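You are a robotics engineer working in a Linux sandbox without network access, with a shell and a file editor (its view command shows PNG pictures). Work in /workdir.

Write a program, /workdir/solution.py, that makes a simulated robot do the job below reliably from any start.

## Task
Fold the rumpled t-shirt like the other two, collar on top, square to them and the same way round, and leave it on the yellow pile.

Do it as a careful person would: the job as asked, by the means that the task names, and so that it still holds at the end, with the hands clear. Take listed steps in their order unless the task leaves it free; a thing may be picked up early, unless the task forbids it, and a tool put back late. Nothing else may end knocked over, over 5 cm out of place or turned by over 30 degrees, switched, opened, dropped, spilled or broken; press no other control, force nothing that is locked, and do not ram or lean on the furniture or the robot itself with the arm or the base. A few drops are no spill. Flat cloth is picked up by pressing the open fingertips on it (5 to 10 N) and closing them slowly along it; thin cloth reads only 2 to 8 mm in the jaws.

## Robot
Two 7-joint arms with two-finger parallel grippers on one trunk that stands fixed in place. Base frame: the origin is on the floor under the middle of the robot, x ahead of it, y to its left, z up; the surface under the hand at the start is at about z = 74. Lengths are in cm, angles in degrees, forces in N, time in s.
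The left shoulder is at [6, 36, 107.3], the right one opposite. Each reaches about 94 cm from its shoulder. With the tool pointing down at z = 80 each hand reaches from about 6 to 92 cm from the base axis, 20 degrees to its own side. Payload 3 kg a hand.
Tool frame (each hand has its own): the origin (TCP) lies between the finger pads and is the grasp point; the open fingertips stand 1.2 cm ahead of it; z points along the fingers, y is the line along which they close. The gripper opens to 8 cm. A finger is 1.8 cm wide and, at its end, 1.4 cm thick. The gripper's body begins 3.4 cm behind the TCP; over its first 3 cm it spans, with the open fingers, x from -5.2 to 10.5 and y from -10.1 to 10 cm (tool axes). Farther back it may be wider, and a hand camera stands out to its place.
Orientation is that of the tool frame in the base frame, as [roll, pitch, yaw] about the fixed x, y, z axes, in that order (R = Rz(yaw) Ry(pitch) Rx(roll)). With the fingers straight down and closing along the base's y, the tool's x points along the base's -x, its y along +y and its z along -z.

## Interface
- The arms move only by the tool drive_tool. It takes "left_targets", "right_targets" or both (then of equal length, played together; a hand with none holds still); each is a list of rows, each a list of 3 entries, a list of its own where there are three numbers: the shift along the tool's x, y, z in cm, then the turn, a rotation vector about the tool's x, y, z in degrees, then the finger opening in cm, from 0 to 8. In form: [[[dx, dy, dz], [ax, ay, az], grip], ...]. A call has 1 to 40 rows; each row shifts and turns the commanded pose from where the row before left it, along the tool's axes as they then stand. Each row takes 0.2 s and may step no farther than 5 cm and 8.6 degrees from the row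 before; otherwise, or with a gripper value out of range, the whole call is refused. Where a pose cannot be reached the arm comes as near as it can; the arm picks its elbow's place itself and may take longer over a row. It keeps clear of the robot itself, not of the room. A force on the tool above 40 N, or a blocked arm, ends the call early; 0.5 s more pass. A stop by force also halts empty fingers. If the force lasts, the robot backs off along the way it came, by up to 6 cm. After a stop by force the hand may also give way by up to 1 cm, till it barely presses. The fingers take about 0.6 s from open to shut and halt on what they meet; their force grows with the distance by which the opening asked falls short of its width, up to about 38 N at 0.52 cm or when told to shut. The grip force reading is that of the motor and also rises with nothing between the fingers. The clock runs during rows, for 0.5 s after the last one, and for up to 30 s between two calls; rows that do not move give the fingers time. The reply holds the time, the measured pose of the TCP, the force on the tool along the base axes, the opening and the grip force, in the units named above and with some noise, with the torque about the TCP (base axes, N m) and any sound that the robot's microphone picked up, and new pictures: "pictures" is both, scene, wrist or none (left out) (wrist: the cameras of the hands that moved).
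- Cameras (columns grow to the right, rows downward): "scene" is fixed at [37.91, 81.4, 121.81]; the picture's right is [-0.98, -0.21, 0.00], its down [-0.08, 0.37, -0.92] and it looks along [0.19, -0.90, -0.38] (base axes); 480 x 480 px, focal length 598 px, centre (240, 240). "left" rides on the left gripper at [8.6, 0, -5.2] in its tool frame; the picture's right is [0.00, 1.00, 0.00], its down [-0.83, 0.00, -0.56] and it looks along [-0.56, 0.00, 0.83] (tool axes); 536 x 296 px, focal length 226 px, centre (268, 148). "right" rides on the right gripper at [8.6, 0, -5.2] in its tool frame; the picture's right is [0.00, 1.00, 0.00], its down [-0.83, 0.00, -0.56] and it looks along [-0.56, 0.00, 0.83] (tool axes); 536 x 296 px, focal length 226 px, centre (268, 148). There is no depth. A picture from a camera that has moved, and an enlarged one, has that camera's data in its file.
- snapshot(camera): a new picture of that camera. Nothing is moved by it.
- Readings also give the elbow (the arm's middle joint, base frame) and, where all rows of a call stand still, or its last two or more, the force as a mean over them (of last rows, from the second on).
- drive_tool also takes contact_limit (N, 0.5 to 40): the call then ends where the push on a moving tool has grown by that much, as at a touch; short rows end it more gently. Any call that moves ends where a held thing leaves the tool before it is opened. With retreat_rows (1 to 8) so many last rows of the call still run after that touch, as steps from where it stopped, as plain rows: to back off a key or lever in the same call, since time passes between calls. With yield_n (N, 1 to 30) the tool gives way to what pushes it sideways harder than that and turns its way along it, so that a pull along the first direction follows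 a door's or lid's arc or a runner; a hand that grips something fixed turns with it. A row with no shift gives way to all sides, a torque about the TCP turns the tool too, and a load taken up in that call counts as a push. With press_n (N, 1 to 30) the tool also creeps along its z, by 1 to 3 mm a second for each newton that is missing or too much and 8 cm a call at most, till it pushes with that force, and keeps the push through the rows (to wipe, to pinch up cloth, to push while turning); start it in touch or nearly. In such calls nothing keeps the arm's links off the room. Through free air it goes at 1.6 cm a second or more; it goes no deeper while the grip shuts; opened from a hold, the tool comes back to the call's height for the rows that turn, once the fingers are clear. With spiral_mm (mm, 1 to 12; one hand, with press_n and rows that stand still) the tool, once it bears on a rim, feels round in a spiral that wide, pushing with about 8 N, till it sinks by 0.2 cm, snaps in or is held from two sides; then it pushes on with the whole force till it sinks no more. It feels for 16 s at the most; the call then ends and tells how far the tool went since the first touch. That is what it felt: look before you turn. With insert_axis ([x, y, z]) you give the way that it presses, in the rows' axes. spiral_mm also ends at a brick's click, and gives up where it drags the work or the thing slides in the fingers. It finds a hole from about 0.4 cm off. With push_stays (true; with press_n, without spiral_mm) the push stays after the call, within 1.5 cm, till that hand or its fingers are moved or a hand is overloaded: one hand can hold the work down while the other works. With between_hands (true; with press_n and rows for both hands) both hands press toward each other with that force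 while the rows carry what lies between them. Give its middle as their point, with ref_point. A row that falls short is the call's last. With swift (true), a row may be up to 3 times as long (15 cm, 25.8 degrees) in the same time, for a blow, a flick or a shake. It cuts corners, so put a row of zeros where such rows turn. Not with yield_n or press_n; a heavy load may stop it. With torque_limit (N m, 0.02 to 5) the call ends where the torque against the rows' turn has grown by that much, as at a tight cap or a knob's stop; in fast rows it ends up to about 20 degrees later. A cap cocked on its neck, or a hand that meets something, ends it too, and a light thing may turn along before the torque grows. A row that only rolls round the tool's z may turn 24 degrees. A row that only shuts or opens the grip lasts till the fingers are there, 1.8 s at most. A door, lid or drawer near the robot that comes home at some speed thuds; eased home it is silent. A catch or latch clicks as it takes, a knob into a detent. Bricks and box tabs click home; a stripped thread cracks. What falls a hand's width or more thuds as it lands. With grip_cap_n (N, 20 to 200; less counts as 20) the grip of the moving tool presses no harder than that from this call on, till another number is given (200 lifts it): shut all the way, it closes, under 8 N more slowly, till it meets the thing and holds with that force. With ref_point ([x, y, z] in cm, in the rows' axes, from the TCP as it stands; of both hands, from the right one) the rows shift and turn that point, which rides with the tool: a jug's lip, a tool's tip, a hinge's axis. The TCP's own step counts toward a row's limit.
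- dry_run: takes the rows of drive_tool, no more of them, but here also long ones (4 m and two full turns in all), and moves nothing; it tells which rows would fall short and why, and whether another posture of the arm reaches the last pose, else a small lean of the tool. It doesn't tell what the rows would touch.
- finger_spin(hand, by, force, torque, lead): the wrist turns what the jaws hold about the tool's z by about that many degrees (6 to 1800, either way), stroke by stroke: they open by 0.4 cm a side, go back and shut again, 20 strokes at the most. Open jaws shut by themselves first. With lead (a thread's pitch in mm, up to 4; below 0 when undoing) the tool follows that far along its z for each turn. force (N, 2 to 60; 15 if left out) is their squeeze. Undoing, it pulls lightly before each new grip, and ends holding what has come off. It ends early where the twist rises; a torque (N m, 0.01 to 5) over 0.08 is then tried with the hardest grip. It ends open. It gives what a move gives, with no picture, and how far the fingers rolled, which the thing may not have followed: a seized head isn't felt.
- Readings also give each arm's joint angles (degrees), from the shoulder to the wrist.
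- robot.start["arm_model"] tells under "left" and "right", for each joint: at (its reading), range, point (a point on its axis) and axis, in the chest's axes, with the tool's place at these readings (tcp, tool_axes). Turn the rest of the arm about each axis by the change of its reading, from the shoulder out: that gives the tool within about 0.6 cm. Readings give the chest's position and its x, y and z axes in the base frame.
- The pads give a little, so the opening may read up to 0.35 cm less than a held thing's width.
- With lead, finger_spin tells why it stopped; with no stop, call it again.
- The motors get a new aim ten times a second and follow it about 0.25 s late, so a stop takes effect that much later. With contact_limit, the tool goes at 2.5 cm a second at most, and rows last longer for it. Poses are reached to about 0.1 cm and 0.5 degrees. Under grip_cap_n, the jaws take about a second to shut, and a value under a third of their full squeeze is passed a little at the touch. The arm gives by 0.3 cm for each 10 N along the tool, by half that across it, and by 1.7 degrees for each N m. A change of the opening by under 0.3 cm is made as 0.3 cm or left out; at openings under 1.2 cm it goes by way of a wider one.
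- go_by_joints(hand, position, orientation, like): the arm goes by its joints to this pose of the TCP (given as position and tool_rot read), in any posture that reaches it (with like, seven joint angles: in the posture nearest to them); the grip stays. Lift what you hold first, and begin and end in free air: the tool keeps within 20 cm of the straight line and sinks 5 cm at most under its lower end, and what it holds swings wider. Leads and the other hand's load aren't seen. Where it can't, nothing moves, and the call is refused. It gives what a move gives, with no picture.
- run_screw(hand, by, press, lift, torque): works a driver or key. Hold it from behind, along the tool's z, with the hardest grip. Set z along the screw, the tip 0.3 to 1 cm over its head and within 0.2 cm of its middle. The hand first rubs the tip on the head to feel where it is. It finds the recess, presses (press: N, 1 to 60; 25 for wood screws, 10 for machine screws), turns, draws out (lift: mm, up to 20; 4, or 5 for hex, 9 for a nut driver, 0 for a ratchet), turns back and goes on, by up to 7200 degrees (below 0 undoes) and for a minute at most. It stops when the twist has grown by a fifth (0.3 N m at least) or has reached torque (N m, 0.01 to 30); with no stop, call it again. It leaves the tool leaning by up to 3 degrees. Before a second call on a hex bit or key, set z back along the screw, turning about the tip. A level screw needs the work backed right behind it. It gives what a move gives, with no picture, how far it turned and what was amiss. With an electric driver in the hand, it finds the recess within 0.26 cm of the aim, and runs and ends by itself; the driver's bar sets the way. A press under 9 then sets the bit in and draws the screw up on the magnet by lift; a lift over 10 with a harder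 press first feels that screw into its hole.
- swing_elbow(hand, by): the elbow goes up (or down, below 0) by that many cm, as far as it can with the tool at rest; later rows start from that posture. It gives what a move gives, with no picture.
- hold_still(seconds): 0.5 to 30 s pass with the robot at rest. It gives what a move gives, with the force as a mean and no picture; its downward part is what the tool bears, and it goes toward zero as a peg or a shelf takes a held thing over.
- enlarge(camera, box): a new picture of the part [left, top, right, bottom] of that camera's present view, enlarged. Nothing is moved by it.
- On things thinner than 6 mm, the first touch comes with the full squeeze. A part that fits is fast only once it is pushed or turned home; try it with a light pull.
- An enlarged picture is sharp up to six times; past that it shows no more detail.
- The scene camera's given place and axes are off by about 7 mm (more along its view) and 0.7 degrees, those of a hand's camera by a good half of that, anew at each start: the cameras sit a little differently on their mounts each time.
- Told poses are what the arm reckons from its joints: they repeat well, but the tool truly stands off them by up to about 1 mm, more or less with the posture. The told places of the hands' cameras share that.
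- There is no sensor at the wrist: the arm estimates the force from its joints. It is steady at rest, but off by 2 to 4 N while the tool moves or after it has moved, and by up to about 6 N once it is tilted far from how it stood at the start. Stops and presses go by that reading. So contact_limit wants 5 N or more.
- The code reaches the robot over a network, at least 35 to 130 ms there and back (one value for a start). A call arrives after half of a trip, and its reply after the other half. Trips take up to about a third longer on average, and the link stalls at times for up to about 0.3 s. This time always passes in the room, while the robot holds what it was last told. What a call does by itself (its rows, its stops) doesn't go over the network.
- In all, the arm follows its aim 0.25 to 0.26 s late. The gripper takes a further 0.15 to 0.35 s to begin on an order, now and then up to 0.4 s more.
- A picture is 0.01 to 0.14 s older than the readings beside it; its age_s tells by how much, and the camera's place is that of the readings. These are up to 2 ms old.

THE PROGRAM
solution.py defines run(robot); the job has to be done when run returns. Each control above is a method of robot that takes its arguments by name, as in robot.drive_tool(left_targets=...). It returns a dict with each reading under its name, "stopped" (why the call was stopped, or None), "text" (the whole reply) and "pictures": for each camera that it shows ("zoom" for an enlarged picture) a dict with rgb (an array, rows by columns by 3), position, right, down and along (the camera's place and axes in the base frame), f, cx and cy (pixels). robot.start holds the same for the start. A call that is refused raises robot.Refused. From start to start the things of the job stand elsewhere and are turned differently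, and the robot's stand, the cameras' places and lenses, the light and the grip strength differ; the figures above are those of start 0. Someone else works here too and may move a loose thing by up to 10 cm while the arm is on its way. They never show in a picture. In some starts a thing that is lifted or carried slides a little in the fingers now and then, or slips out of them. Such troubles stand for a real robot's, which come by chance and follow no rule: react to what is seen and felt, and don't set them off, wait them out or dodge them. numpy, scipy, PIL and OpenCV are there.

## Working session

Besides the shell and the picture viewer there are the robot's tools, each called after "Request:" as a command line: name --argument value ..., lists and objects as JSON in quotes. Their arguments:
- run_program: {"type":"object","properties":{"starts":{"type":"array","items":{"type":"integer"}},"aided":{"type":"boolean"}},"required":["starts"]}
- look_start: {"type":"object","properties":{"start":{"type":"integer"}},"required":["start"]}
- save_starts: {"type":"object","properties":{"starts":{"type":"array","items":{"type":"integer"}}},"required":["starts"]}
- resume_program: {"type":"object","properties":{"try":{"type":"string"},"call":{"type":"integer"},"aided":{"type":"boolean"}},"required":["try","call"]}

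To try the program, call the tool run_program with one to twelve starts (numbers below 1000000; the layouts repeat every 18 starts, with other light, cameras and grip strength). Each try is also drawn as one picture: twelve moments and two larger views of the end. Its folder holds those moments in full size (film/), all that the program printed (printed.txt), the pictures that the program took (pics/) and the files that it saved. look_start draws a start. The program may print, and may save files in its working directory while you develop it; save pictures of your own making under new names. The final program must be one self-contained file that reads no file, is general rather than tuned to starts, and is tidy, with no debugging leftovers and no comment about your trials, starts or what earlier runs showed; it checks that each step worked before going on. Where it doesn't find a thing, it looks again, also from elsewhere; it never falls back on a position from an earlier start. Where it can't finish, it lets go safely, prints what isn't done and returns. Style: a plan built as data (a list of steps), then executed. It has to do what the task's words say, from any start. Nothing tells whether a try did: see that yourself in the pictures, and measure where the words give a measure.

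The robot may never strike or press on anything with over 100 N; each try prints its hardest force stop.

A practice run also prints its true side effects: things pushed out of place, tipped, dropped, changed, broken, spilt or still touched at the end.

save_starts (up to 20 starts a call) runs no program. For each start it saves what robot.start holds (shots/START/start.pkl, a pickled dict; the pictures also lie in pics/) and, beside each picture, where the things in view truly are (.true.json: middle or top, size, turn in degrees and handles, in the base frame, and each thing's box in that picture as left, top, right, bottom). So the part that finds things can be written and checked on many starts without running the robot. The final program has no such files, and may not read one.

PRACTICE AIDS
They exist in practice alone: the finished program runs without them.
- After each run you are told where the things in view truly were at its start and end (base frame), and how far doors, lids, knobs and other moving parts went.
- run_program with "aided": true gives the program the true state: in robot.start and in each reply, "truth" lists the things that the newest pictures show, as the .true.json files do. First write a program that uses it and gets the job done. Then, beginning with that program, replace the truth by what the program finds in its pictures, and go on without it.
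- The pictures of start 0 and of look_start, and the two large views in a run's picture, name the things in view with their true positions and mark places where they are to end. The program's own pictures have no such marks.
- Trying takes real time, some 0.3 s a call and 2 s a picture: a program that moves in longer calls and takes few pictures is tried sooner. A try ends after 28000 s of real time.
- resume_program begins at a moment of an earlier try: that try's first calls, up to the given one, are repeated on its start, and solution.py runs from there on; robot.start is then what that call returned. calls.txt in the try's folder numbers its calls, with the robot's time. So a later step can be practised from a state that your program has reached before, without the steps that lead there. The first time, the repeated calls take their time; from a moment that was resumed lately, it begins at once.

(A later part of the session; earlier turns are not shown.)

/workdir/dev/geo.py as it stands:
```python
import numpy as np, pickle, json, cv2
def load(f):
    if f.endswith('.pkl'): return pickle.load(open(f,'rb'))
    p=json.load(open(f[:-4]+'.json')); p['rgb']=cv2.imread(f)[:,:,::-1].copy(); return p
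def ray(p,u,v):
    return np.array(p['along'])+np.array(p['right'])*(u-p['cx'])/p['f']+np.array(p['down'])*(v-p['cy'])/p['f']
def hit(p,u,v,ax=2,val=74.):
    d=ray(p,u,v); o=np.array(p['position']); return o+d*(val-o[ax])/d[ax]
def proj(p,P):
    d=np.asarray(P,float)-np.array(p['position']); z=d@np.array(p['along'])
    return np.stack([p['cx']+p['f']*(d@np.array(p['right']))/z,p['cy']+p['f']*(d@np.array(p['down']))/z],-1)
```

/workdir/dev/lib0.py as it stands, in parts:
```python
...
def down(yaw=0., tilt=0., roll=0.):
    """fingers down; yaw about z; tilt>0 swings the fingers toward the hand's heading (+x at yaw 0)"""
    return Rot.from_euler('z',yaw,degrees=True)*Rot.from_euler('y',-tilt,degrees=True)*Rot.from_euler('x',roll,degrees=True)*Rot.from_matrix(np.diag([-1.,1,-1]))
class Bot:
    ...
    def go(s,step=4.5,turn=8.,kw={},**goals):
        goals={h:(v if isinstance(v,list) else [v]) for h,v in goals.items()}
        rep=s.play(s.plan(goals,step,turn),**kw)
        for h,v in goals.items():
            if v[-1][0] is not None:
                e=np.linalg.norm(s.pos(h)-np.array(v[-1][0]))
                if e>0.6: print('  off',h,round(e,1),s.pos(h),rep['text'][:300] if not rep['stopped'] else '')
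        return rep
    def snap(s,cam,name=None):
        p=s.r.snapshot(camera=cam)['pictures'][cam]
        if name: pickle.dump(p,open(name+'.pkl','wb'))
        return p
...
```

```bash
cd /workdir; cat runs/005_start7/log.txt
```

```text
open4 dt 1.2 L [44.68, 30.51, 101.2] 4.0 0.1 [0.0, 0.1, 0.2] R [40.8, -4.38, 105.93] [36.4, -12.5, 5.7, 134.3, 1.5, 58.1, 41.1] [4.1, -23.1, 4.0, 152.0, 2.0, 51.1, 6.5] []
shut dt 1.1 L [44.69, 30.51, 101.2] 0.0 16.8 [0.0, 0.0, 0.1] R [40.81, -4.39, 105.93] [36.4, -12.5, 5.7, 134.3, 1.5, 58.1, 41.1] [4.1, -23.1, 4.0, 152.0, 2.0, 51.1, 6.5] []
open4 dt 1.2 L [44.69, 30.51, 101.2] 4.0 0.1 [0.0, 0.0, 0.1] R [40.8, -4.39, 105.93] [36.4, -12.5, 5.7, 134.3, 1.5, 58.1, 41.1] [4.1, -23.1, 4.0, 152.0, 2.0, 51.1, 6.5] []
shut+move dt 1.2 L [44.67, 30.53, 101.01] 0.0 16.9 [0.5, 0.1, 1.0] R [40.8, -4.39, 105.93] [36.4, -12.5, 5.7, 134.3, 1.5, 58.1, 41.1] [4.1, -22.9, 4.0, 152.1, 2.0, 50.8, 6.5] []
open+move dt 1.2 L [44.68, 30.52, 101.22] 4.0 0.1 [0.8, -0.3, -0.4] R [40.81, -4.38, 105.93] [36.4, -12.5, 5.7, 134.3, 1.5, 58.1, 41.1] [4.1, -23.1, 4.0, 152.0, 2.0, 51.1, 6.5] []
4 rows tiny dt 1.6 L [44.67, 30.52, 101.21] 0.0 16.6 [0.7, -0.3, -0.4] R [40.8, -4.38, 105.93] [36.4, -12.5, 5.7, 134.3, 1.5, 58.1, 41.1] [4.1, -23.1, 4.0, 152.0, 2.0, 51.1, 6.5] []
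open+move dt 1.2 L [44.66, 30.52, 101.34] 4.0 0.1 [0.9, -0.1, -0.2] R [40.81, -4.39, 105.93] [36.4, -12.5, 5.7, 134.3, 1.5, 58.1, 41.1] [4.1, -23.3, 4.0, 151.9, 2.0, 51.4, 6.5] []
4 rows .1 dt 1.4 L [44.66, 30.55, 100.95] 0.0 16.6 [0.9, 0.5, 1.2] R [40.8, -4.38, 105.93] [36.4, -12.5, 5.7, 134.3, 1.5, 58.1, 41.1] [4.1, -22.9, 4.0, 152.2, 2.0, 50.7, 6.5] []
still dt 0.7 L [44.66, 30.55, 100.95] 0.0 16.4 [0.9, 0.5, 1.2] R [40.8, -4.38, 105.93] [36.4, -12.5, 5.7, 134.3, 1.5, 58.1, 41.1] [4.1, -22.9, 4.0, 152.2, 2.0, 50.7, 6.5] []
open4 dt 1.2 L [44.66, 30.55, 100.95] 4.0 0.1 [1.0, 0.5, 1.2] R [40.8, -4.38, 105.93] [36.4, -12.5, 5.7, 134.3, 1.5, 58.1, 41.1] [4.1, -22.9, 4.0, 152.2, 2.0, 50.7, 6.5] []
shut cap200 dt 1.1 L [44.66, 30.55, 100.95] 0.0 16.3 [1.0, 0.5, 1.2] R [40.8, -4.38, 105.93] [36.4, -12.5, 5.7, 134.3, 1.5, 58.1, 41.1] [4.1, -22.9, 4.0, 152.2, 2.0, 50.7, 6.5] []
open4 dt 1.1 L [44.66, 30.55, 100.95] 4.0 0.0 [0.9, 0.5, 1.2] R [40.8, -4.38, 105.93] [36.4, -12.5, 5.7, 134.3, 1.5, 58.1, 41.1] [4.1, -22.9, 4.0, 152.2, 2.0, 50.7, 6.5] []
shut cap60 dt 1.2 L [44.66, 30.55, 100.95] 0.0 16.2 [0.9, 0.5, 1.2] R [40.8, -4.38, 105.93] [36.4, -12.5, 5.7, 134.3, 1.5, 58.1, 41.1] [4.1, -22.9, 4.0, 152.2, 2.0, 50.7, 6.5] []
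open4 dt 1.3 L [44.66, 30.55, 100.95] 4.0 0.1 [0.9, 0.5, 1.1] R [40.8, -4.38, 105.93] [36.4, -12.5, 5.7, 134.3, 1.5, 58.1, 41.1] [4.1, -22.9, 4.0, 152.2, 2.0, 50.7, 6.5] []
swift dt 2.2 L [50.06, -0.05, 84.99] 4.0 0.1 [-0.9, 0.0, 2.4] R [50.07, -49.79, 110.02] [15.4, -18.7, -30.2, 131.5, -10.2, 65.2, -9.1] [21.4, 24.3, 17.6, 123.0, -12.8, 34.4, 48.1] []
down dt 0.9 L [49.98, 0.05, 77.0] 4.0 0.2 [0.9, 0.5, 1.5] R [50.08, -49.76, 110.05] [15.4, -18.7, -30.2, 131.5, -10.2, 65.1, -9.1] [24.6, 34.7, 13.3, 120.9, -17.2, 26.3, 51.2] []
touch dt 1.8 L [49.97, 0.0, 75.24] 4.0 0.1 [-1.3, 1.4, 0.6] R [50.11, -49.77, 110.02] [15.4, -18.7, -30.2, 131.5, -10.2, 65.1, -9.1] [25.5, 37.1, 12.3, 120.0, -17.9, 24.6, 51.7] ["stopped in row 6 (left hand): the force on the tool changed by as much as was asked; the commanded pose now lies on the row's line, as far along as the tool got"]
still dt 1.0 L [49.96, -0.01, 75.24] 4.0 0.0 [-1.3, 1.4, 0.6] R [50.11, -49.76, 110.02] [15.4, -18.7, -30.2, 131.5, -10.2, 65.1, -9.1] [25.6, 37.1, 12.2, 120.1, -18.0, 24.5, 51.8] []
press shut dt 1.7 L [50.07, -0.06, 75.25] 0.0 15.8 [0.6, 0.0, 1.6] R [50.11, -49.76, 110.02] [15.4, -18.7, -30.2, 131.5, -10.2, 65.1, -9.1] [25.7, 37.2, 12.1, 119.9, -18.0, 24.6, 51.9] ['stops so far: 1, the hardest at 40 N', 'stopped in row 3 (left hand): the force on the tool passed its limit at 40 N (the readings are from after the stop); the commanded pose is now the measured one']
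up dt 0.6 L [50.07, -0.07, 75.25] 2.6 0.0 [1.2, -0.4, 1.6] R [50.12, -49.76, 110.02] [15.4, -18.7, -30.2, 131.5, -10.2, 65.1, -9.1] [25.6, 37.2, 12.1, 119.9, -18.0, 24.5, 51.8] ['stops so far: 2, the hardest at 40 N', 'stopped in row 1 (left hand): the force on the tool passed its limit at 40 N (the readings are from after the stop); the commanded pose is now the measured one']
swift turn dt 1.3 L [49.97, 20.02, 89.95] 4.0 0.1 [-0.3, 1.4, 1.0] R [50.1, -49.79, 110.02] [15.4, -18.7, -30.2, 131.5, -10.2, 65.2, -9.1] [23.0, 3.4, -3.1, 143.6, 1.0, 33.0, 109.2] ['stops so far: 2, the hardest at 40 N']
short dt 3.5 L [47.9, -4.75, 138.56] 4.0 0.1 [1.8, 0.0, 1.1] R [50.09, -49.79, 110.03] [15.4, -18.7, -30.2, 131.5, -10.2, 65.1, -9.1] [39.9, 28.1, 10.6, 28.9, -6.4, 123.5, 48.0] ['left hand out of reach, approached as far as the arm can: row 13 (row 13: the arm is stretched; short by 1.5 cm and 2.0 degrees)', 'stops so far: 2, the hardest at 40 N']
back dt 3.2 L [48.01, 20.14, 99.93] 4.0 0.0 [0.9, -0.7, 0.4] R [50.07, -49.77, 110.05] [15.4, -18.7, -30.1, 131.5, -10.2, 65.1, -9.1] [23.0, -11.2, -2.4, 142.6, -0.4, 48.8, 21.1] ['stops so far: 2, the hardest at 40 N']
two dt 3.7 L [62.02, -0.01, 85.07] 4.0 0.0 [0.1, 0.9, -0.8] R [44.98, -25.26, 94.94] [40.0, -14.6, -25.6, 153.5, -9.6, 40.2, -67.4] [24.6, 36.6, 9.0, 100.2, -8.0, 43.7, -52.3] ['stops so far: 2, the hardest at 40 N']
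two x17 yaw90 dt 1.6 L [62.02, 0.04, 85.07] 4.0 0.0 [0.3, 0.4, 0.4] R [44.89, -9.63, 88.84] [49.8, 5.5, -15.3, 143.3, 2.5, 31.4, -57.7] [24.6, 36.6, 9.0, 100.2, -8.0, 43.7, -52.3] ['right hand out of reach, approached as far as the arm can: row 5 (row 5: the arm would meet the other arm; short by 2.7 cm and 0.0 degrees)', 'stops so far: 2, the hardest at 40 N']
two dt 3.0 L [62.02, 9.91, 90.04] 4.0 0.1 [2.3, 0.1, 1.2] R [45.06, -25.05, 95.01] [38.1, -14.2, -23.3, 153.2, -8.7, 40.2, 22.3] [-0.7, 26.9, 27.2, 111.7, -16.8, 45.2, -144.4] ['stops so far: 2, the hardest at 40 N']
two x17 back to back dt 3.0 L [62.14, 2.34, 85.79] 4.0 0.0 [0.2, 1.1, 1.6] R [44.86, -5.27, 87.0] [50.7, 11.6, -11.9, 138.1, 4.3, 31.3, 35.5] [-20.4, 59.3, 63.7, 98.6, -59.8, 63.5, -116.2] ['right hand out of reach, approached as far as the arm can: row 6 (row 6: the arm would meet the other arm; short by 1.3 cm and 0.0 degrees)', 'stops so far: 3, the hardest at 40 N', 'stopped in row 6 (left hand): the arm was blocked (arm near the other arm); the commanded pose is now the measured one']
two dt 3.2 L [49.92, 24.93, 95.09] 4.0 0.1 [0.0, 0.6, 1.1] R [50.05, -25.11, 95.12] [34.1, -5.7, -20.5, 144.7, -2.9, 40.6, -74.0] [-86.4, 28.5, 99.8, 142.7, -38.3, 49.3, -48.2] ['stops so far: 3, the hardest at 40 N']
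two y12 back to back dt 1.6 L [49.96, 5.94, 85.05] 4.0 0.0 [0.1, 0.7, 1.6] R [49.99, -5.93, 84.96] [46.1, 19.0, -11.2, 130.9, 7.1, 30.6, -60.5] [-24.6, 35.2, 57.6, 127.7, -46.6, 42.1, -24.3] ['stops so far: 3, the hardest at 40 N']
two dt 3.0 L [50.1, 25.0, 94.99] 4.0 0.0 [-0.7, -0.6, 0.9] R [50.07, -25.05, 95.03] [40.3, -5.7, -26.6, 144.4, -3.6, 41.0, 16.4] [-53.8, -13.5, 68.6, 144.1, 19.5, 42.3, -0.2] ['stops so far: 3, the hardest at 40 N']
two y16 side dt 2.0 L [50.24, 9.96, 84.61] 4.0 0.1 [-0.2, 1.6, 1.7] R [50.24, -10.04, 84.95] [47.4, 16.7, -16.2, 135.6, 16.5, 27.8, 18.8] [-24.1, 27.6, 51.0, 133.4, -34.8, 33.1, 54.8] ['stops so far: 4, the hardest at 50 N', 'stopped in row 5 (right hand): the force on the tool passed its limit at 50 N (the readings are from after the stop) (hand on the other arm); the commanded pose is now the measured one']
{'stopped': None, 'text': 'left hand would fall short: row 1 (row 1: the arm is stretched; short by 27.8 cm and 0.0 degrees; no clear posture reaches the last pose from here)', 'left hand would fall short': 'row 1 (row 1: the arm is stretched; short by 27.8 cm and 0.0 degrees; no clear posture reaches the last pose from here)', 'pictures': {}}
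```

```bash
cd /workdir && cat > dev/e1.py <<'E'
def run(robot):
    b=Bot(robot)
    P=[t for t in robot.start['truth'] if 'top' in t][0]['top']
    b.go(left=([42,25,124],down(0,-22)),right=([42,-25,124],down(0,-22)))
    b.snap('left'); b.snap('right')
    b.go(left=([42,35,124],down(0,-22)),right=([min(P[0],62)-3,P[1],100],down(0,-22)))
    b.snap('right')
E
cat dev/lib0.py dev/e1.py | sed 's/if e>0.6: print.*/pass/' > solution.py
```

```text
(no output)
```

Request:
run_program --starts '[1,2,3,4,5,6,7,8,9,10,11,12]' --aided true

```text
start 1: the program ran to its end; ended at 5 s after 5 calls; force stops 0; side effects: none; picture: runs/006_start1/film.png
truly, at the start (base frame, cm): yellow pile top [55.3, -21.4, 78.0], turned -63.0 degrees; yellow t-shirt middle [68.4, 38.2, 76.2], its own corners (two of the hem, then the upper outer ends) [[72.7, 41.8, 74.3], [68.1, 37.6, 74.2], [63.6, 43.4, 74.1], [75.5, 28.2, 74.2]], the middle of its top edge [64.8, 33.7, 74.2], 22% lying open; yellow pile middle [55.0, -22.1, 77.1], turned -61.0 degrees; folded yellow t-shirt middle [55.7, -21.6, 75.0], turned -64.0 degrees
truly, at the end (base frame, cm): yellow pile top [55.3, -21.4, 78.0], turned -63.0 degrees; yellow t-shirt middle [68.4, 38.2, 76.2], its own corners (two of the hem, then the upper outer ends) [[72.7, 41.8, 74.3], [68.1, 37.6, 74.2], [63.6, 43.4, 74.1], [75.5, 28.2, 74.2]], the middle of its top edge [64.8, 33.7, 74.2], 22% lying open; yellow pile middle [55.0, -22.1, 77.1], turned -61.0 degrees; folded yellow t-shirt middle [55.7, -21.6, 75.0], turned -64.0 degrees

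start 2: the program ran to its end; ended at 5 s after 5 calls; force stops 0; side effects: none; picture: runs/006_start2/film.png
truly, at the start (base frame, cm): yellow pile top [64.1, -37.7, 78.0], turned -59.0 degrees; yellow t-shirt middle [70.8, 23.4, 76.2], its own corners (two of the hem, then the upper outer ends) [[75.8, 25.9, 74.3], [70.4, 22.8, 74.2], [67.3, 29.5, 74.1], [75.6, 12.1, 74.2]], the middle of its top edge [66.3, 19.8, 74.2], 22% lying open; yellow pile middle [64.0, -38.4, 77.1], turned -57.0 degrees; folded yellow t-shirt middle [64.5, -37.8, 75.0], turned -60.0 degrees
truly, at the end (base frame, cm): yellow pile top [64.1, -37.7, 78.0], turned -59.0 degrees; yellow t-shirt middle [70.8, 23.4, 76.2], its own corners (two of the hem, then the upper outer ends) [[75.8, 25.9, 74.3], [70.4, 22.8, 74.2], [67.3, 29.5, 74.1], [75.6, 12.1, 74.2]], the middle of its top edge [66.3, 19.8, 74.2], 22% lying open; yellow pile middle [64.0, -38.4, 77.1], turned -57.0 degrees; folded yellow t-shirt middle [64.5, -37.8, 75.0], turned -60.0 degrees

start 3: the program ran to its end; ended at 6 s after 5 calls; force stops 0; side effects: none; picture: runs/006_start3/film.png
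truly, at the start (base frame, cm): yellow pile top [57.1, -65.8, 78.0], turned -65.0 degrees; yellow t-shirt middle [67.7, -5.4, 76.2], its own corners (two of the hem, then the upper outer ends) [[72.1, -2.0, 74.3], [67.4, -6.1, 74.2], [63.2, -0.1, 74.1], [74.5, -15.7, 74.1]], the middle of its top edge [64.0, -9.8, 74.2], 22% lying open
truly, at the end (base frame, cm): yellow pile top [57.1, -65.8, 78.0], turned -65.0 degrees; yellow t-shirt middle [67.7, -5.4, 76.2], its own corners (two of the hem, then the upper outer ends) [[72.1, -2.0, 74.3], [67.4, -6.1, 74.2], [63.2, -0.1, 74.1], [74.5, -15.7, 74.1]], the middle of its top edge [64.0, -9.8, 74.2], 22% lying open; yellow pile middle [56.9, -66.5, 77.1], turned -63.0 degrees; folded yellow t-shirt middle [57.5, -66.0, 75.0], turned -66.0 degrees

start 4: the program ran to its end; ended at 4 s after 5 calls; force stops 0; side effects: none; picture: runs/006_start4/film.png
truly, at the start (base frame, cm): yellow pile top [60.9, -35.6, 78.0], turned -63.0 degrees; yellow t-shirt middle [74.3, 27.3, 76.2], its own corners (two of the hem, then the upper outer ends) [[79.3, 29.7, 74.3], [73.9, 26.7, 74.2], [70.9, 33.5, 74.1], [78.9, 15.9, 74.1]], the middle of its top edge [69.8, 23.8, 74.2], 22% lying open; yellow pile middle [60.7, -36.2, 77.1], turned -62.0 degrees; folded yellow t-shirt middle [61.3, -35.7, 75.0], turned -64.0 degrees
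truly, at the end (base frame, cm): yellow pile top [60.9, -35.6, 78.0], turned -63.0 degrees; yellow t-shirt middle [74.3, 27.3, 76.2], its own corners (two of the hem, then the upper outer ends) [[79.3, 29.7, 74.3], [73.9, 26.7, 74.2], [70.9, 33.5, 74.1], [78.9, 15.9, 74.1]], the middle of its top edge [69.8, 23.8, 74.2], 22% lying open; yellow pile middle [60.7, -36.2, 77.1], turned -62.0 degrees; folded yellow t-shirt middle [61.3, -35.7, 75.0], turned -64.0 degrees

start 5: the program ran to its end; ended at 4 s after 5 calls; force stops 0; side effects: none; picture: runs/006_start5/film.png
truly, at the start (base frame, cm): yellow pile top [51.8, -33.5, 78.0], turned -86.0 degrees; yellow t-shirt middle [64.2, 20.4, 76.2], its own corners (two of the hem, then the upper outer ends) [[69.6, 21.8, 74.3], [63.7, 20.0, 74.2], [62.2, 27.1, 74.1], [66.4, 8.3, 74.2]], the middle of its top edge [59.1, 17.9, 74.2], 22% lying open; yellow pile middle [51.3, -34.0, 77.1], turned -85.0 degrees; folded yellow t-shirt middle [52.5, -33.2, 75.0], turned -87.0 degrees
truly, at the end (base frame, cm): yellow pile top [51.8, -33.5, 78.0], turned -86.0 degrees; yellow t-shirt middle [64.2, 20.4, 76.2], its own corners (two of the hem, then the upper outer ends) [[69.6, 21.8, 74.3], [63.7, 20.0, 74.2], [62.2, 27.1, 74.1], [66.4, 8.3, 74.2]], the middle of its top edge [59.1, 17.9, 74.2], 22% lying open; yellow pile middle [51.3, -34.0, 77.1], turned -85.0 degrees; folded yellow t-shirt middle [52.5, -33.2, 75.0], turned -87.0 degrees

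start 6: the program ran to its end; ended at 4 s after 5 calls; force stops 0; side effects: none; picture: runs/006_start6/film.png
truly, at the start (base frame, cm): yellow pile top [58.0, -18.0, 78.0], turned -107.0 degrees; yellow t-shirt middle [73.0, 36.0, 76.2], its own corners (two of the hem, then the upper outer ends) [[78.3, 37.9, 74.3], [72.6, 35.5, 74.2], [70.3, 42.5, 74.1], [76.3, 24.2, 74.1]], the middle of its top edge [68.1, 33.0, 74.2], 22% lying open; yellow pile middle [57.4, -18.3, 77.1], turned -106.0 degrees; folded yellow t-shirt middle [58.4, -18.2, 75.0], turned -109.0 degrees
truly, at the end (base frame, cm): yellow pile top [58.0, -18.0, 78.0], turned -107.0 degrees; yellow t-shirt middle [73.0, 36.0, 76.2], its own corners (two of the hem, then the upper outer ends) [[78.3, 37.9, 74.3], [72.6, 35.5, 74.2], [70.3, 42.5, 74.1], [76.3, 24.2, 74.1]], the middle of its top edge [68.1, 33.0, 74.2], 22% lying open; yellow pile middle [57.4, -18.3, 77.1], turned -106.0 degrees; folded yellow t-shirt middle [58.4, -18.2, 75.0], turned -109.0 degrees

start 7: the program ran to its end; ended at 4 s after 5 calls; force stops 0; side effects: none; picture: runs/006_start7/film.png
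truly, at the start (base frame, cm): yellow pile top [61.6, -19.3, 78.0], turned -67.0 degrees; yellow t-shirt middle [74.5, 48.4, 76.2], its own corners (two of the hem, then the upper outer ends) [[79.4, 51.0, 74.3], [74.1, 47.8, 74.2], [70.9, 54.5, 74.1], [79.4, 37.1, 74.1]], the middle of its top edge [70.1, 44.7, 74.2], 22% lying open; yellow pile middle [61.3, -20.0, 77.1], turned -66.0 degrees; folded yellow t-shirt middle [62.1, -19.3, 75.0], turned -69.0 degrees
truly, at the end (base frame, cm): yellow pile top [61.6, -19.3, 78.0], turned -67.0 degrees; yellow t-shirt middle [74.5, 48.4, 76.2], its own corners (two of the hem, then the upper outer ends) [[79.4, 51.0, 74.3], [74.1, 47.8, 74.2], [70.9, 54.5, 74.1], [79.4, 37.1, 74.1]], the middle of its top edge [70.1, 44.7, 74.2], 22% lying open; yellow pile middle [61.3, -20.0, 77.1], turned -66.0 degrees; folded yellow t-shirt middle [62.1, -19.3, 75.0], turned -69.0 degrees

start 8: the program ran to its end; ended at 5 s after 5 calls; force stops 0; side effects: none; picture: runs/006_start8/film.png
truly, at the start (base frame, cm): yellow pile top [63.7, -21.2, 78.0], turned -82.0 degrees; yellow t-shirt middle [78.3, 34.7, 76.2], its own corners (two of the hem, then the upper outer ends) [[82.3, 38.6, 74.3], [78.1, 34.1, 74.2], [73.2, 39.6, 74.1], [86.2, 25.3, 74.2]], the middle of its top edge [75.1, 29.9, 74.2], 22% lying open; yellow pile middle [63.2, -21.7, 77.1], turned -80.0 degrees; folded yellow t-shirt middle [64.3, -20.5, 75.0], turned -83.0 degrees
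truly, at the end (base frame, cm): yellow pile top [63.7, -21.2, 78.0], turned -82.0 degrees; yellow t-shirt middle [78.3, 34.7, 76.2], its own corners (two of the hem, then the upper outer ends) [[82.3, 38.6, 74.3], [78.1, 34.1, 74.2], [73.2, 39.6, 74.1], [86.2, 25.3, 74.2]], the middle of its top edge [75.1, 29.9, 74.2], 22% lying open; yellow pile middle [63.2, -21.7, 77.1], turned -80.0 degrees; folded yellow t-shirt middle [64.3, -20.5, 75.0], turned -83.0 degrees

start 9: the program ran to its end; ended at 5 s after 5 calls; force stops 0; side effects: none; picture: runs/006_start9/film.png
truly, at the start (base frame, cm): yellow pile top [66.2, -30.8, 78.0], turned -87.0 degrees; yellow t-shirt middle [76.0, 33.2, 76.2], its own corners (two of the hem, then the upper outer ends) [[81.3, 34.8, 74.3], [75.5, 32.7, 74.2], [73.6, 39.8, 74.1], [78.7, 21.2, 74.2]], the middle of its top edge [70.9, 30.3, 74.2], 22% lying open; yellow pile middle [65.7, -31.3, 77.1], turned -85.0 degrees; folded yellow t-shirt middle [66.9, -30.6, 75.0], turned -88.0 degrees
truly, at the end (base frame, cm): yellow pile top [66.2, -30.8, 78.0], turned -87.0 degrees; yellow t-shirt middle [76.0, 33.2, 76.2], its own corners (two of the hem, then the upper outer ends) [[81.3, 34.8, 74.3], [75.5, 32.7, 74.2], [73.6, 39.8, 74.1], [78.7, 21.2, 74.2]], the middle of its top edge [70.9, 30.3, 74.2], 22% lying open; yellow pile middle [65.7, -31.3, 77.1], turned -85.0 degrees; folded yellow t-shirt middle [66.9, -30.6, 75.0], turned -88.0 degrees

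start 10: the program ran to its end; ended at 5 s after 5 calls; force stops 0; side effects: none; picture: runs/006_start10/film.png
truly, at the start (base frame, cm): yellow pile top [58.1, -43.1, 78.0], turned -87.0 degrees; yellow t-shirt middle [67.7, 16.2, 76.2], its own corners (two of the hem, then the upper outer ends) [[73.3, 16.5, 74.3], [67.1, 15.9, 74.2], [67.0, 23.2, 74.1], [67.4, 3.9, 74.2]], the middle of its top edge [62.1, 14.7, 74.2], 22% lying open; yellow pile middle [57.6, -43.6, 77.1], turned -86.0 degrees; folded yellow t-shirt middle [58.9, -43.0, 75.0], turned -89.0 degrees
truly, at the end (base frame, cm): yellow pile top [58.1, -43.1, 78.0], turned -87.0 degrees; yellow t-shirt middle [67.7, 16.2, 76.2], its own corners (two of the hem, then the upper outer ends) [[73.3, 16.5, 74.3], [67.1, 15.9, 74.2], [67.0, 23.2, 74.1], [67.4, 3.9, 74.2]], the middle of its top edge [62.1, 14.7, 74.2], 22% lying open; yellow pile middle [57.6, -43.6, 77.1], turned -86.0 degrees; folded yellow t-shirt middle [58.9, -43.0, 75.0], turned -89.0 degrees

start 11: the program ran to its end; ended at 5 s after 5 calls; force stops 0; side effects: none; picture: runs/006_start11/film.png
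truly, at the start (base frame, cm): yellow pile top [67.1, -28.4, 78.0], turned -70.0 degrees; yellow t-shirt middle [81.7, 33.6, 76.2], its own corners (two of the hem, then the upper outer ends) [[86.7, 36.0, 74.3], [81.3, 33.0, 74.2], [78.3, 39.8, 74.1], [86.3, 22.2, 74.1]], the middle of its top edge [77.2, 30.0, 74.2], 22% lying open; yellow pile middle [66.8, -29.0, 77.1], turned -68.0 degrees; folded yellow t-shirt middle [67.6, -28.1, 75.0], turned -71.0 degrees
truly, at the end (base frame, cm): yellow pile top [67.1, -28.4, 78.0], turned -70.0 degrees; yellow t-shirt middle [81.7, 33.6, 76.2], its own corners (two of the hem, then the upper outer ends) [[86.7, 36.0, 74.3], [81.3, 33.0, 74.2], [78.3, 39.8, 74.1], [86.3, 22.2, 74.1]], the middle of its top edge [77.2, 30.0, 74.2], 22% lying open; yellow pile middle [66.8, -29.0, 77.1], turned -68.0 degrees; folded yellow t-shirt middle [67.6, -28.1, 75.0], turned -71.0 degrees

start 12: the program ran to its end; ended at 5 s after 5 calls; force stops 0; side effects: none; picture: runs/006_start12/film.png
truly, at the start (base frame, cm): yellow pile top [51.6, -31.2, 78.0], turned -84.0 degrees; yellow t-shirt middle [71.5, 33.3, 76.2], its own corners (two of the hem, then the upper outer ends) [[76.1, 36.4, 74.3], [71.1, 32.7, 74.2], [67.3, 39.0, 74.1], [77.5, 22.6, 74.2]], the middle of its top edge [67.4, 29.2, 74.2], 22% lying open; yellow pile middle [51.1, -31.8, 77.1], turned -83.0 degrees; folded yellow t-shirt middle [52.3, -30.8, 75.0], turned -86.0 degrees
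truly, at the end (base frame, cm): yellow pile top [51.6, -31.2, 78.0], turned -84.0 degrees; yellow t-shirt middle [71.5, 33.3, 76.2], its own corners (two of the hem, then the upper outer ends) [[76.1, 36.4, 74.3], [71.1, 32.7, 74.2], [67.3, 39.0, 74.1], [77.5, 22.6, 74.2]], the middle of its top edge [67.4, 29.2, 74.2], 22% lying open; yellow pile middle [51.1, -31.8, 77.1], turned -83.0 degrees; folded yellow t-shirt middle [52.3, -30.8, 75.0], turned -86.0 degrees
```

```bash
cd /workdir
python3 - <<'E'
import sys,glob; sys.path.insert(0,'dev')
from geo import *
from PIL import Image
tiles=[]
for s in range(1,13):
    fs=sorted(f for f in glob.glob(f'runs/006_start{s}/pics/*.png') if '000_' not in f)
    X,Y=np.meshgrid(np.arange(110,10,-.4),np.arange(80,-125,-.4),indexing='ij')
    P=np.stack([X,Y,np.full_like(X,74)],-1); out=np.zeros(X.shape+(3,),np.uint8)
    for f,sel in zip(fs[:2],(Y>0,Y<=0)):
        p=load(f); uv=proj(p,P).astype(np.float32)
        im=cv2.remap(p['rgb'],uv[...,0]-.5,uv[...,1]-.5,cv2.INTER_LINEAR); out[sel]=im[sel]
    tiles.append(out)
Image.fromarray(np.vstack([np.hstack(tiles[i:i+3]) for i in range(0,12,3)])).save('view/m.png')
E
```

```text
(no output)
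```

View /workdir/view/m.png

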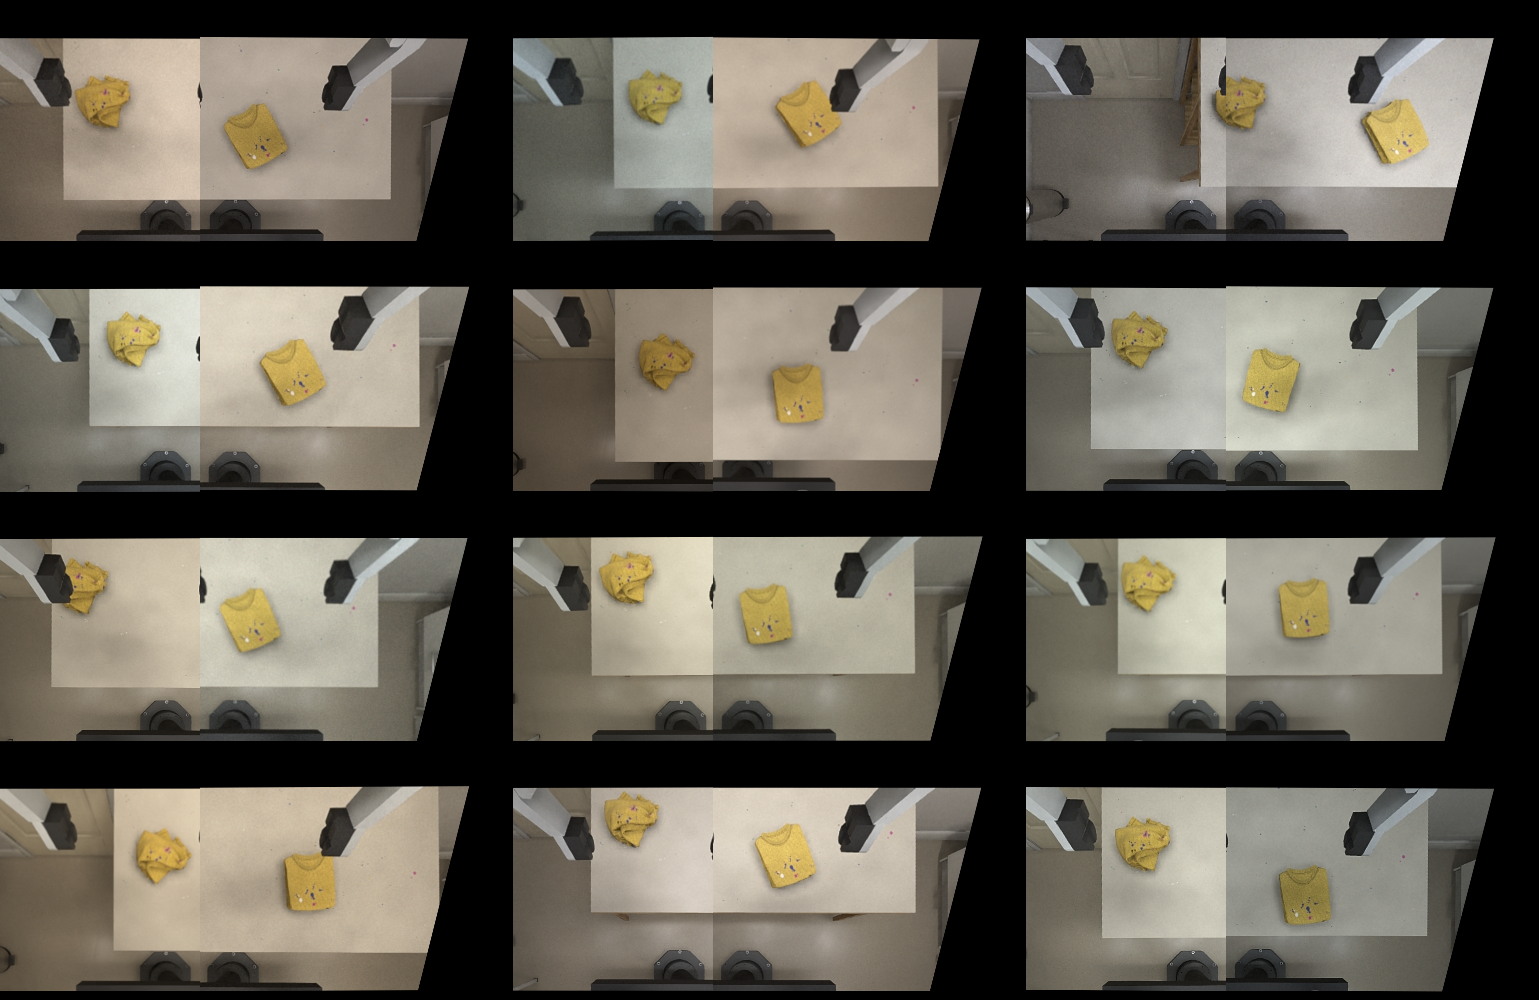

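```bash
mkdir -p /workdir/src && cd /workdir && cat > src/a_motion.py <<'E'
"""Fold a rumpled t-shirt and lay it on the pile of folded ones.  Lengths in cm, angles in degrees."""
import cv2
import numpy as np
from scipy import ndimage, optimize
from scipy.spatial.transform import Rotation

HANDS = ("left", "right")
SIDE = {"left": 1, "right": -1}
OTHER = {"left": "right", "right": "left"}
TABLE = 74.0        # height of the table top
FINGERTIP = 1.22    # from the grasp point to the ends of the fingers
OPEN = 8.0
HELD = 0.08         # jaws that read more than this have cloth between them
ARM_LENGTH = 71.0   # shoulder to wrist, with the elbow still a little bent


class Setback(Exception):
    """A step did not work out."""


# ---------------------------------------------------------------- geometry

def vec(*values):
    return np.hstack(values).astype(float)


def norm(v):
    return float(np.linalg.norm(v))


def unit(v):
    return np.asarray(v, float) / max(norm(v), 1e-9)


def heading(angle):
    return vec(np.cos(np.radians(angle)), np.sin(np.radians(angle)))


def bearing(v):
    return float(np.degrees(np.arctan2(v[1], v[0])))


def across(v):
    return vec(-v[1], v[0])


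def wrap(angle):
    return (angle + 180) % 360 - 180


def tool(yaw=0.0, tilt=0.0, roll=0.0):
    """Fingers down, camera looking toward yaw; tilt swings the fingers that way, roll to the left of it."""
    return Rotation.from_euler("ZYX", [yaw, -tilt, roll], degrees=True) * Rotation.from_euler("y", 180, degrees=True)


def shoulder(hand):
    return vec(6, 36 * SIDE[hand], 107.3)


def stretch(hand, position, rotation):
    """Distance from the shoulder to the wrist at a pose of the tool."""
    axis = rotation.apply([0, 0, 1])
    arm = position - 20.7 * axis - shoulder(hand)
    along = arm @ axis
    return float(np.hypot(along, norm(arm - along * axis) - 8.8))


def wrist_yaw(hand, point, yaw, period=360, prefer=None):
    """Of the yaws that differ by a period, the one that suits the wrist at that point."""
    middle = bearing(point[:2] - shoulder(hand)[:2]) - 45 * SIDE[hand]
    options = [yaw + k * period for k in range(-4, 5)]
    options = [y for y in options if abs(y - middle) < 150] or [min(options, key=lambda y: abs(y - middle))]
    return min(options, key=lambda y: abs(y - (middle if prefer is None else prefer)))


def reaching(hand, position, rotation):
    """The rotation, leant away from the shoulder as far as it takes to reach the position."""
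    axis = vec(-across(unit(position[:2] - shoulder(hand)[:2])), 0)
    for lean in range(0, 62, 2):
        leant = Rotation.from_rotvec(axis * lean, degrees=True) * rotation
        if stretch(hand, position, leant) <= ARM_LENGTH:
            break
    return leant


# ---------------------------------------------------------------- arms

class Arms:
    """Moves the hands through way points (position, rotation, opening); None keeps a value."""

    def __init__(self, robot):
        self.robot = robot
        self.state = dict(robot.start)
        self.opening = {h: 0.0 if self.width(h) < 1.5 else min(OPEN, round(self.width(h), 1)) for h in HANDS}

    def position(self, hand):
        return vec(self.state[hand + "_position"])

    def rotation(self, hand):
        return Rotation.from_euler("xyz", self.state[hand + "_tool_rot"], degrees=True)

    def yaw(self, hand):
        raw = bearing(self.rotation(hand).apply([0, 1, 0])) - 90
        middle = bearing(self.position(hand)[:2] - shoulder(hand)[:2]) - 45 * SIDE[hand]
        return middle + wrap(raw - middle)

    def width(self, hand):
        return self.state[hand + "_grip_width"]

    def holds(self, hand):
        return HELD < self.width(hand) < 3.0

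    def call(self, control, **arguments):
        reply = getattr(self.robot, control)(**arguments)
        self.state.update(reply)
        return reply

    def move(self, speed=24.0, spin=42.0, options=None, **paths):
        """Plays paths of equally many way points together; returns why the move stopped, if it did."""
        paths = {h: p if isinstance(p, list) else [p] for h, p in paths.items()}
        now = {h: (self.position(h), self.rotation(h), self.opening[h]) for h in paths}
        rows = {h: [] for h in paths}
        for points in zip(*paths.values()):
            goal = {}
            for h, point in zip(paths, points):
                point = tuple(point) + (None,) * (3 - len(point))
                goal[h] = tuple(old if new is None else new for old, new in zip(now[h], point))
            turn = {h: (now[h][1].inv() * goal[h][1]).as_rotvec(degrees=True) for h in paths}
            seconds = max(max(norm(goal[h][0] - now[h][0]) / speed, norm(turn[h]) / spin) for h in paths)
            count = max(1, int(np.ceil(seconds / 0.2 - 1e-6)))
            for h in paths:
                for i in range(count):
                    frame = now[h][1] * Rotation.from_rotvec(turn[h] * i / count, degrees=True)
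                    shift = frame.inv().apply(goal[h][0] - now[h][0]) / count
                    rows[h].append([shift.tolist(), (turn[h] / count).tolist(), float(goal[h][2])])
            now = goal
        options = dict(options or {})
        if speed > 24.9 or spin > 42.9:
            options["swift"] = True
        for h in paths:
            self.opening[h] = now[h][2]
        for first in range(0, len(next(iter(rows.values()))), 40):
            reply = self.call("drive_tool", **{h + "_targets": rows[h][first:first + 40] for h in rows}, **options)
            if reply["stopped"]:
                return reply["stopped"]
        if "press_n" not in options and any(norm(self.position(h) - now[h][0]) > 2.0 for h in paths):
            return "out of reach"
        return None

    def go(self, **arguments):
        """A move that has to arrive."""
        stopped = self.move(**arguments)
        if stopped:
            raise Setback("a move did not arrive: " + stopped)

    def travel(self, **paths):
        """A quick move through free air."""
        self.go(speed=50.0, spin=100.0, **paths)

    def look(self, hand, box=None):
        if box is None:
            return View(self.call("snapshot", camera=hand)["pictures"][hand])
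        return View(self.call("enlarge", camera=hand, box=box)["pictures"]["zoom"])

E
cat > src/b_vision.py <<'E'

# ---------------------------------------------------------------- pictures

class Grid:
    """A map of a horizontal rectangle; its rows run along x, its columns along y."""

    def __init__(self, low, high, cell=0.2):
        self.low, self.cell = vec(low), cell
        axes = [np.arange(a, b, cell) for a, b in zip(low, high)]
        self.xy = np.stack(np.meshgrid(*axes, indexing="ij"), -1)
        self.shape = self.xy.shape[:2]

    def index(self, points):
        return (np.asarray(points) - self.low) / self.cell

    def fill(self, polygon):
        mask = np.zeros(self.shape, np.uint8)
        cv2.fillPoly(mask, [np.round(self.index(polygon)[:, ::-1] * 16).astype(np.int32)], 1, shift=4)
        return mask > 0

    def sample(self, image, points):
        return ndimage.map_coordinates(image, np.moveaxis(self.index(points), -1, 0), order=1, mode="nearest")

    def depth(self, mask):
        """Signed distance from the outline of a mask, positive inside."""
        inside = ndimage.distance_transform_edt(mask)
        outside = ndimage.distance_transform_edt(~mask)
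        return np.where(mask, inside - 0.5, 0.5 - outside) * self.cell

    def blobs(self, mask, least=15.0):
        """Connected parts of a mask, the largest first."""
        labels, count = ndimage.label(mask)
        areas = np.bincount(labels.ravel())[1:] * self.cell ** 2
        return [labels == i + 1 for i in np.argsort(-areas) if areas[i] >= least]

    def outline(self, mask):
        contours, _ = cv2.findContours(mask.astype(np.uint8), cv2.RETR_EXTERNAL, cv2.CHAIN_APPROX_NONE)
        return max(contours, key=len)[:, 0, ::-1] * self.cell + self.low


class View:
    """A picture of a hand's camera."""

    def __init__(self, picture):
        self.rgb = np.asarray(picture["rgb"], np.float32)
        self.origin = vec(picture["position"])
        self.axes = np.array([picture["right"], picture["down"], picture["along"]], float)
        self.focal = picture["f"]
        self.centre = vec(picture["cx"], picture["cy"]) - 0.5

    def project(self, points):
        local = (points - self.origin) @ self.axes.T
        return local[..., :2] / np.maximum(local[..., 2:], 1e-3) * self.focal + self.centre

    def rays(self, pixels):
        slopes = (pixels - self.centre) / self.focal
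        return np.concatenate([slopes, np.ones_like(slopes[..., :1])], -1) @ self.axes

    def rectify(self, grid, height):
        """The picture laid on a grid at that height, and which cells the open fingers leave in view."""
        pixels = self.project(np.dstack([grid.xy, np.full(grid.shape, height)])).astype(np.float32)
        rgb = cv2.remap(self.rgb, pixels[..., 0], pixels[..., 1], cv2.INTER_LINEAR, borderMode=cv2.BORDER_REPLICATE)
        right, down = np.moveaxis((pixels - self.centre) / self.focal, -1, 0)
        seen = np.all((pixels >= 1) & (pixels <= vec(self.rgb.shape[1::-1]) - 2), -1)
        return rgb, seen & ~((down > 0.27) & (np.abs(right) > 0.33) & (np.abs(right) < 0.1 + 1.8 * down))


def yellowness(rgb):
    """How much blue is lacking; shade hardly changes it."""
    smooth = cv2.GaussianBlur(rgb, (0, 0), 0.7) + 4
    return np.log(smooth[..., 1] / smooth[..., 2])


def cloth_mask(rgb, valid):
    """Yellow cloth with the paint spots on it, told from the bare table by its colour."""
    score = yellowness(rgb)
    if valid.sum() < 100:
        return np.zeros_like(valid)
    bare = np.percentile(score[valid], 12)
    strong = valid & (score > bare + 0.4)
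    if strong.sum() < 30:
        return np.zeros_like(valid)
    plain = valid & (score < bare + 0.2)
    mask = valid & (score > np.median(score[plain]) * 0.58 + np.median(score[strong]) * 0.42)
    return ndimage.binary_opening(ndimage.binary_fill_holes(mask), iterations=1)


def table_edges(views):
    """The table's near, right and left edge, as the strongest straight steps in brightness."""
    grid = Grid((16, -125), (80, 95), 0.4)
    steps = []
    for view in views:
        rgb, seen = view.rectify(grid, TABLE)
        light = cv2.GaussianBlur(np.log(rgb.mean(2) + 8), (0, 0), 1.0)
        seen = ndimage.binary_erosion(seen & (yellowness(rgb) < np.median(yellowness(rgb)[seen]) + 0.35), iterations=4)
        steps.append([np.where(seen, np.clip(g, -0.03, 0.03), np.nan) for g in np.gradient(light)])

    def profile(axis, span):
        stack = np.concatenate([np.compress(span, s[axis], 1 - axis) for s in steps], 1 - axis)
        count = np.isfinite(stack).sum(1 - axis)
        return np.nansum(stack, 1 - axis) / np.maximum(count, 30), count

    xs, ys = grid.xy[:, 0, 0], grid.xy[0, :, 1]
    near = xs[np.argmax(profile(0, np.abs(ys + 15) < 60)[0] * (xs > 21))]
    rise, count = profile(1, (xs > near + 2) & (xs < near + 26))
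    inside = ys[np.argmax(ndimage.uniform_filter1d(np.nansum([s[0][np.abs(xs - near) < 0.7].sum(0) for s in steps], 0), 200))]
    edges = []
    for side in (-1, 1):
        fall = -side * rise * (side * (ys - inside) > 15)
        found = np.flatnonzero(fall > 0.016)
        if len(found):
            first = ys[found][np.argmin(np.abs(ys[found] - inside))]
            edges.append(ys[np.argmax(fall * (np.abs(ys - first) < 1.5))])
        else:
            edges.append(side * np.max(side * ys[count > 15]))
    return near, edges[0], edges[1]

E
cat > dev/load.py <<'E'
import sys,glob,json,re,os,pickle
sys.path.insert(0,'/workdir/dev')
import geo
from PIL import Image
for _f in sorted(glob.glob('/workdir/src/*.py')): exec(compile(open(_f).read(),_f,'exec'))
np.set_printoptions(precision=1,suppress=True,linewidth=200)
def pics(run): return sorted(f for f in glob.glob(f'/workdir/runs/{run}/pics/*.png') if '/000_' not in f)
def V(f): return View(geo.load(f))
def up(im): return np.ascontiguousarray(np.clip(im,0,255).astype(np.uint8)[::-1,::-1])
def tile(ims,cols,out='/workdir/view/m.png'):
    h=max(i.shape[0] for i in ims); w=max(i.shape[1] for i in ims); rows=(len(ims)+cols-1)//cols
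    W=np.zeros((rows*(h+2),cols*(w+2),3),np.uint8)
    for k,i in enumerate(ims): W[k//cols*(h+2):k//cols*(h+2)+i.shape[0],k%cols*(w+2):k%cols*(w+2)+i.shape[1]]=i
    Image.fromarray(W).save(out)
def label(im,t):
    cv2.putText(im,str(t),(3,14),cv2.FONT_HERSHEY_SIMPLEX,.45,(255,0,0),1,cv2.LINE_AA); return im
E
python3 - <<'E'
exec(open('/workdir/dev/load.py').read())
for s in range(1,13):
    fs=pics(f'006_start{s}'); e=table_edges([V(f) for f in fs[:2]]); print(s,np.array(e),e[2]-e[1])
print(tool(30,20).as_matrix().round(2), stretch('left',vec(48,-4.75,138.56),tool()))
print(tool(0,0,20).apply([0,0,1]),reaching('left',vec(92,36,76),tool()).apply([0,0,1]))
E
```

```text
1 [ 30.  -76.6  54.2] 130.80000000000186
2 [ 34.8 -90.2  39.4] 129.60000000000184
3 [ 35.6 -95.    9.8] 104.80000000000149
4 [ 40.  -87.8  45. ] 132.8000000000019
5 [ 26.  -91.   39.4] 130.40000000000185
6 [ 30.  -77.   53.8] 130.80000000000186
7 [ 35.2 -71.4  59. ] 130.40000000000185
8 [ 40.4 -81.   48.2] 129.20000000000184
9 [ 40.4 -86.6  43.8] 130.40000000000185
10 [ 29.6 -93.8  35.4] 129.20000000000184
11 [ 45.6 -81.4  49.4] 130.80000000000186
12 [ 35.6 -20.2  49.4] 69.60000000000099
[[-0.8 -0.5  0.3]
 [-0.5  0.9  0.2]
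 [-0.3 -0.  -0.9]] 71.91589737670849
[ 0.   0.3 -0.9] [ 0.4  0.  -0.9]
```

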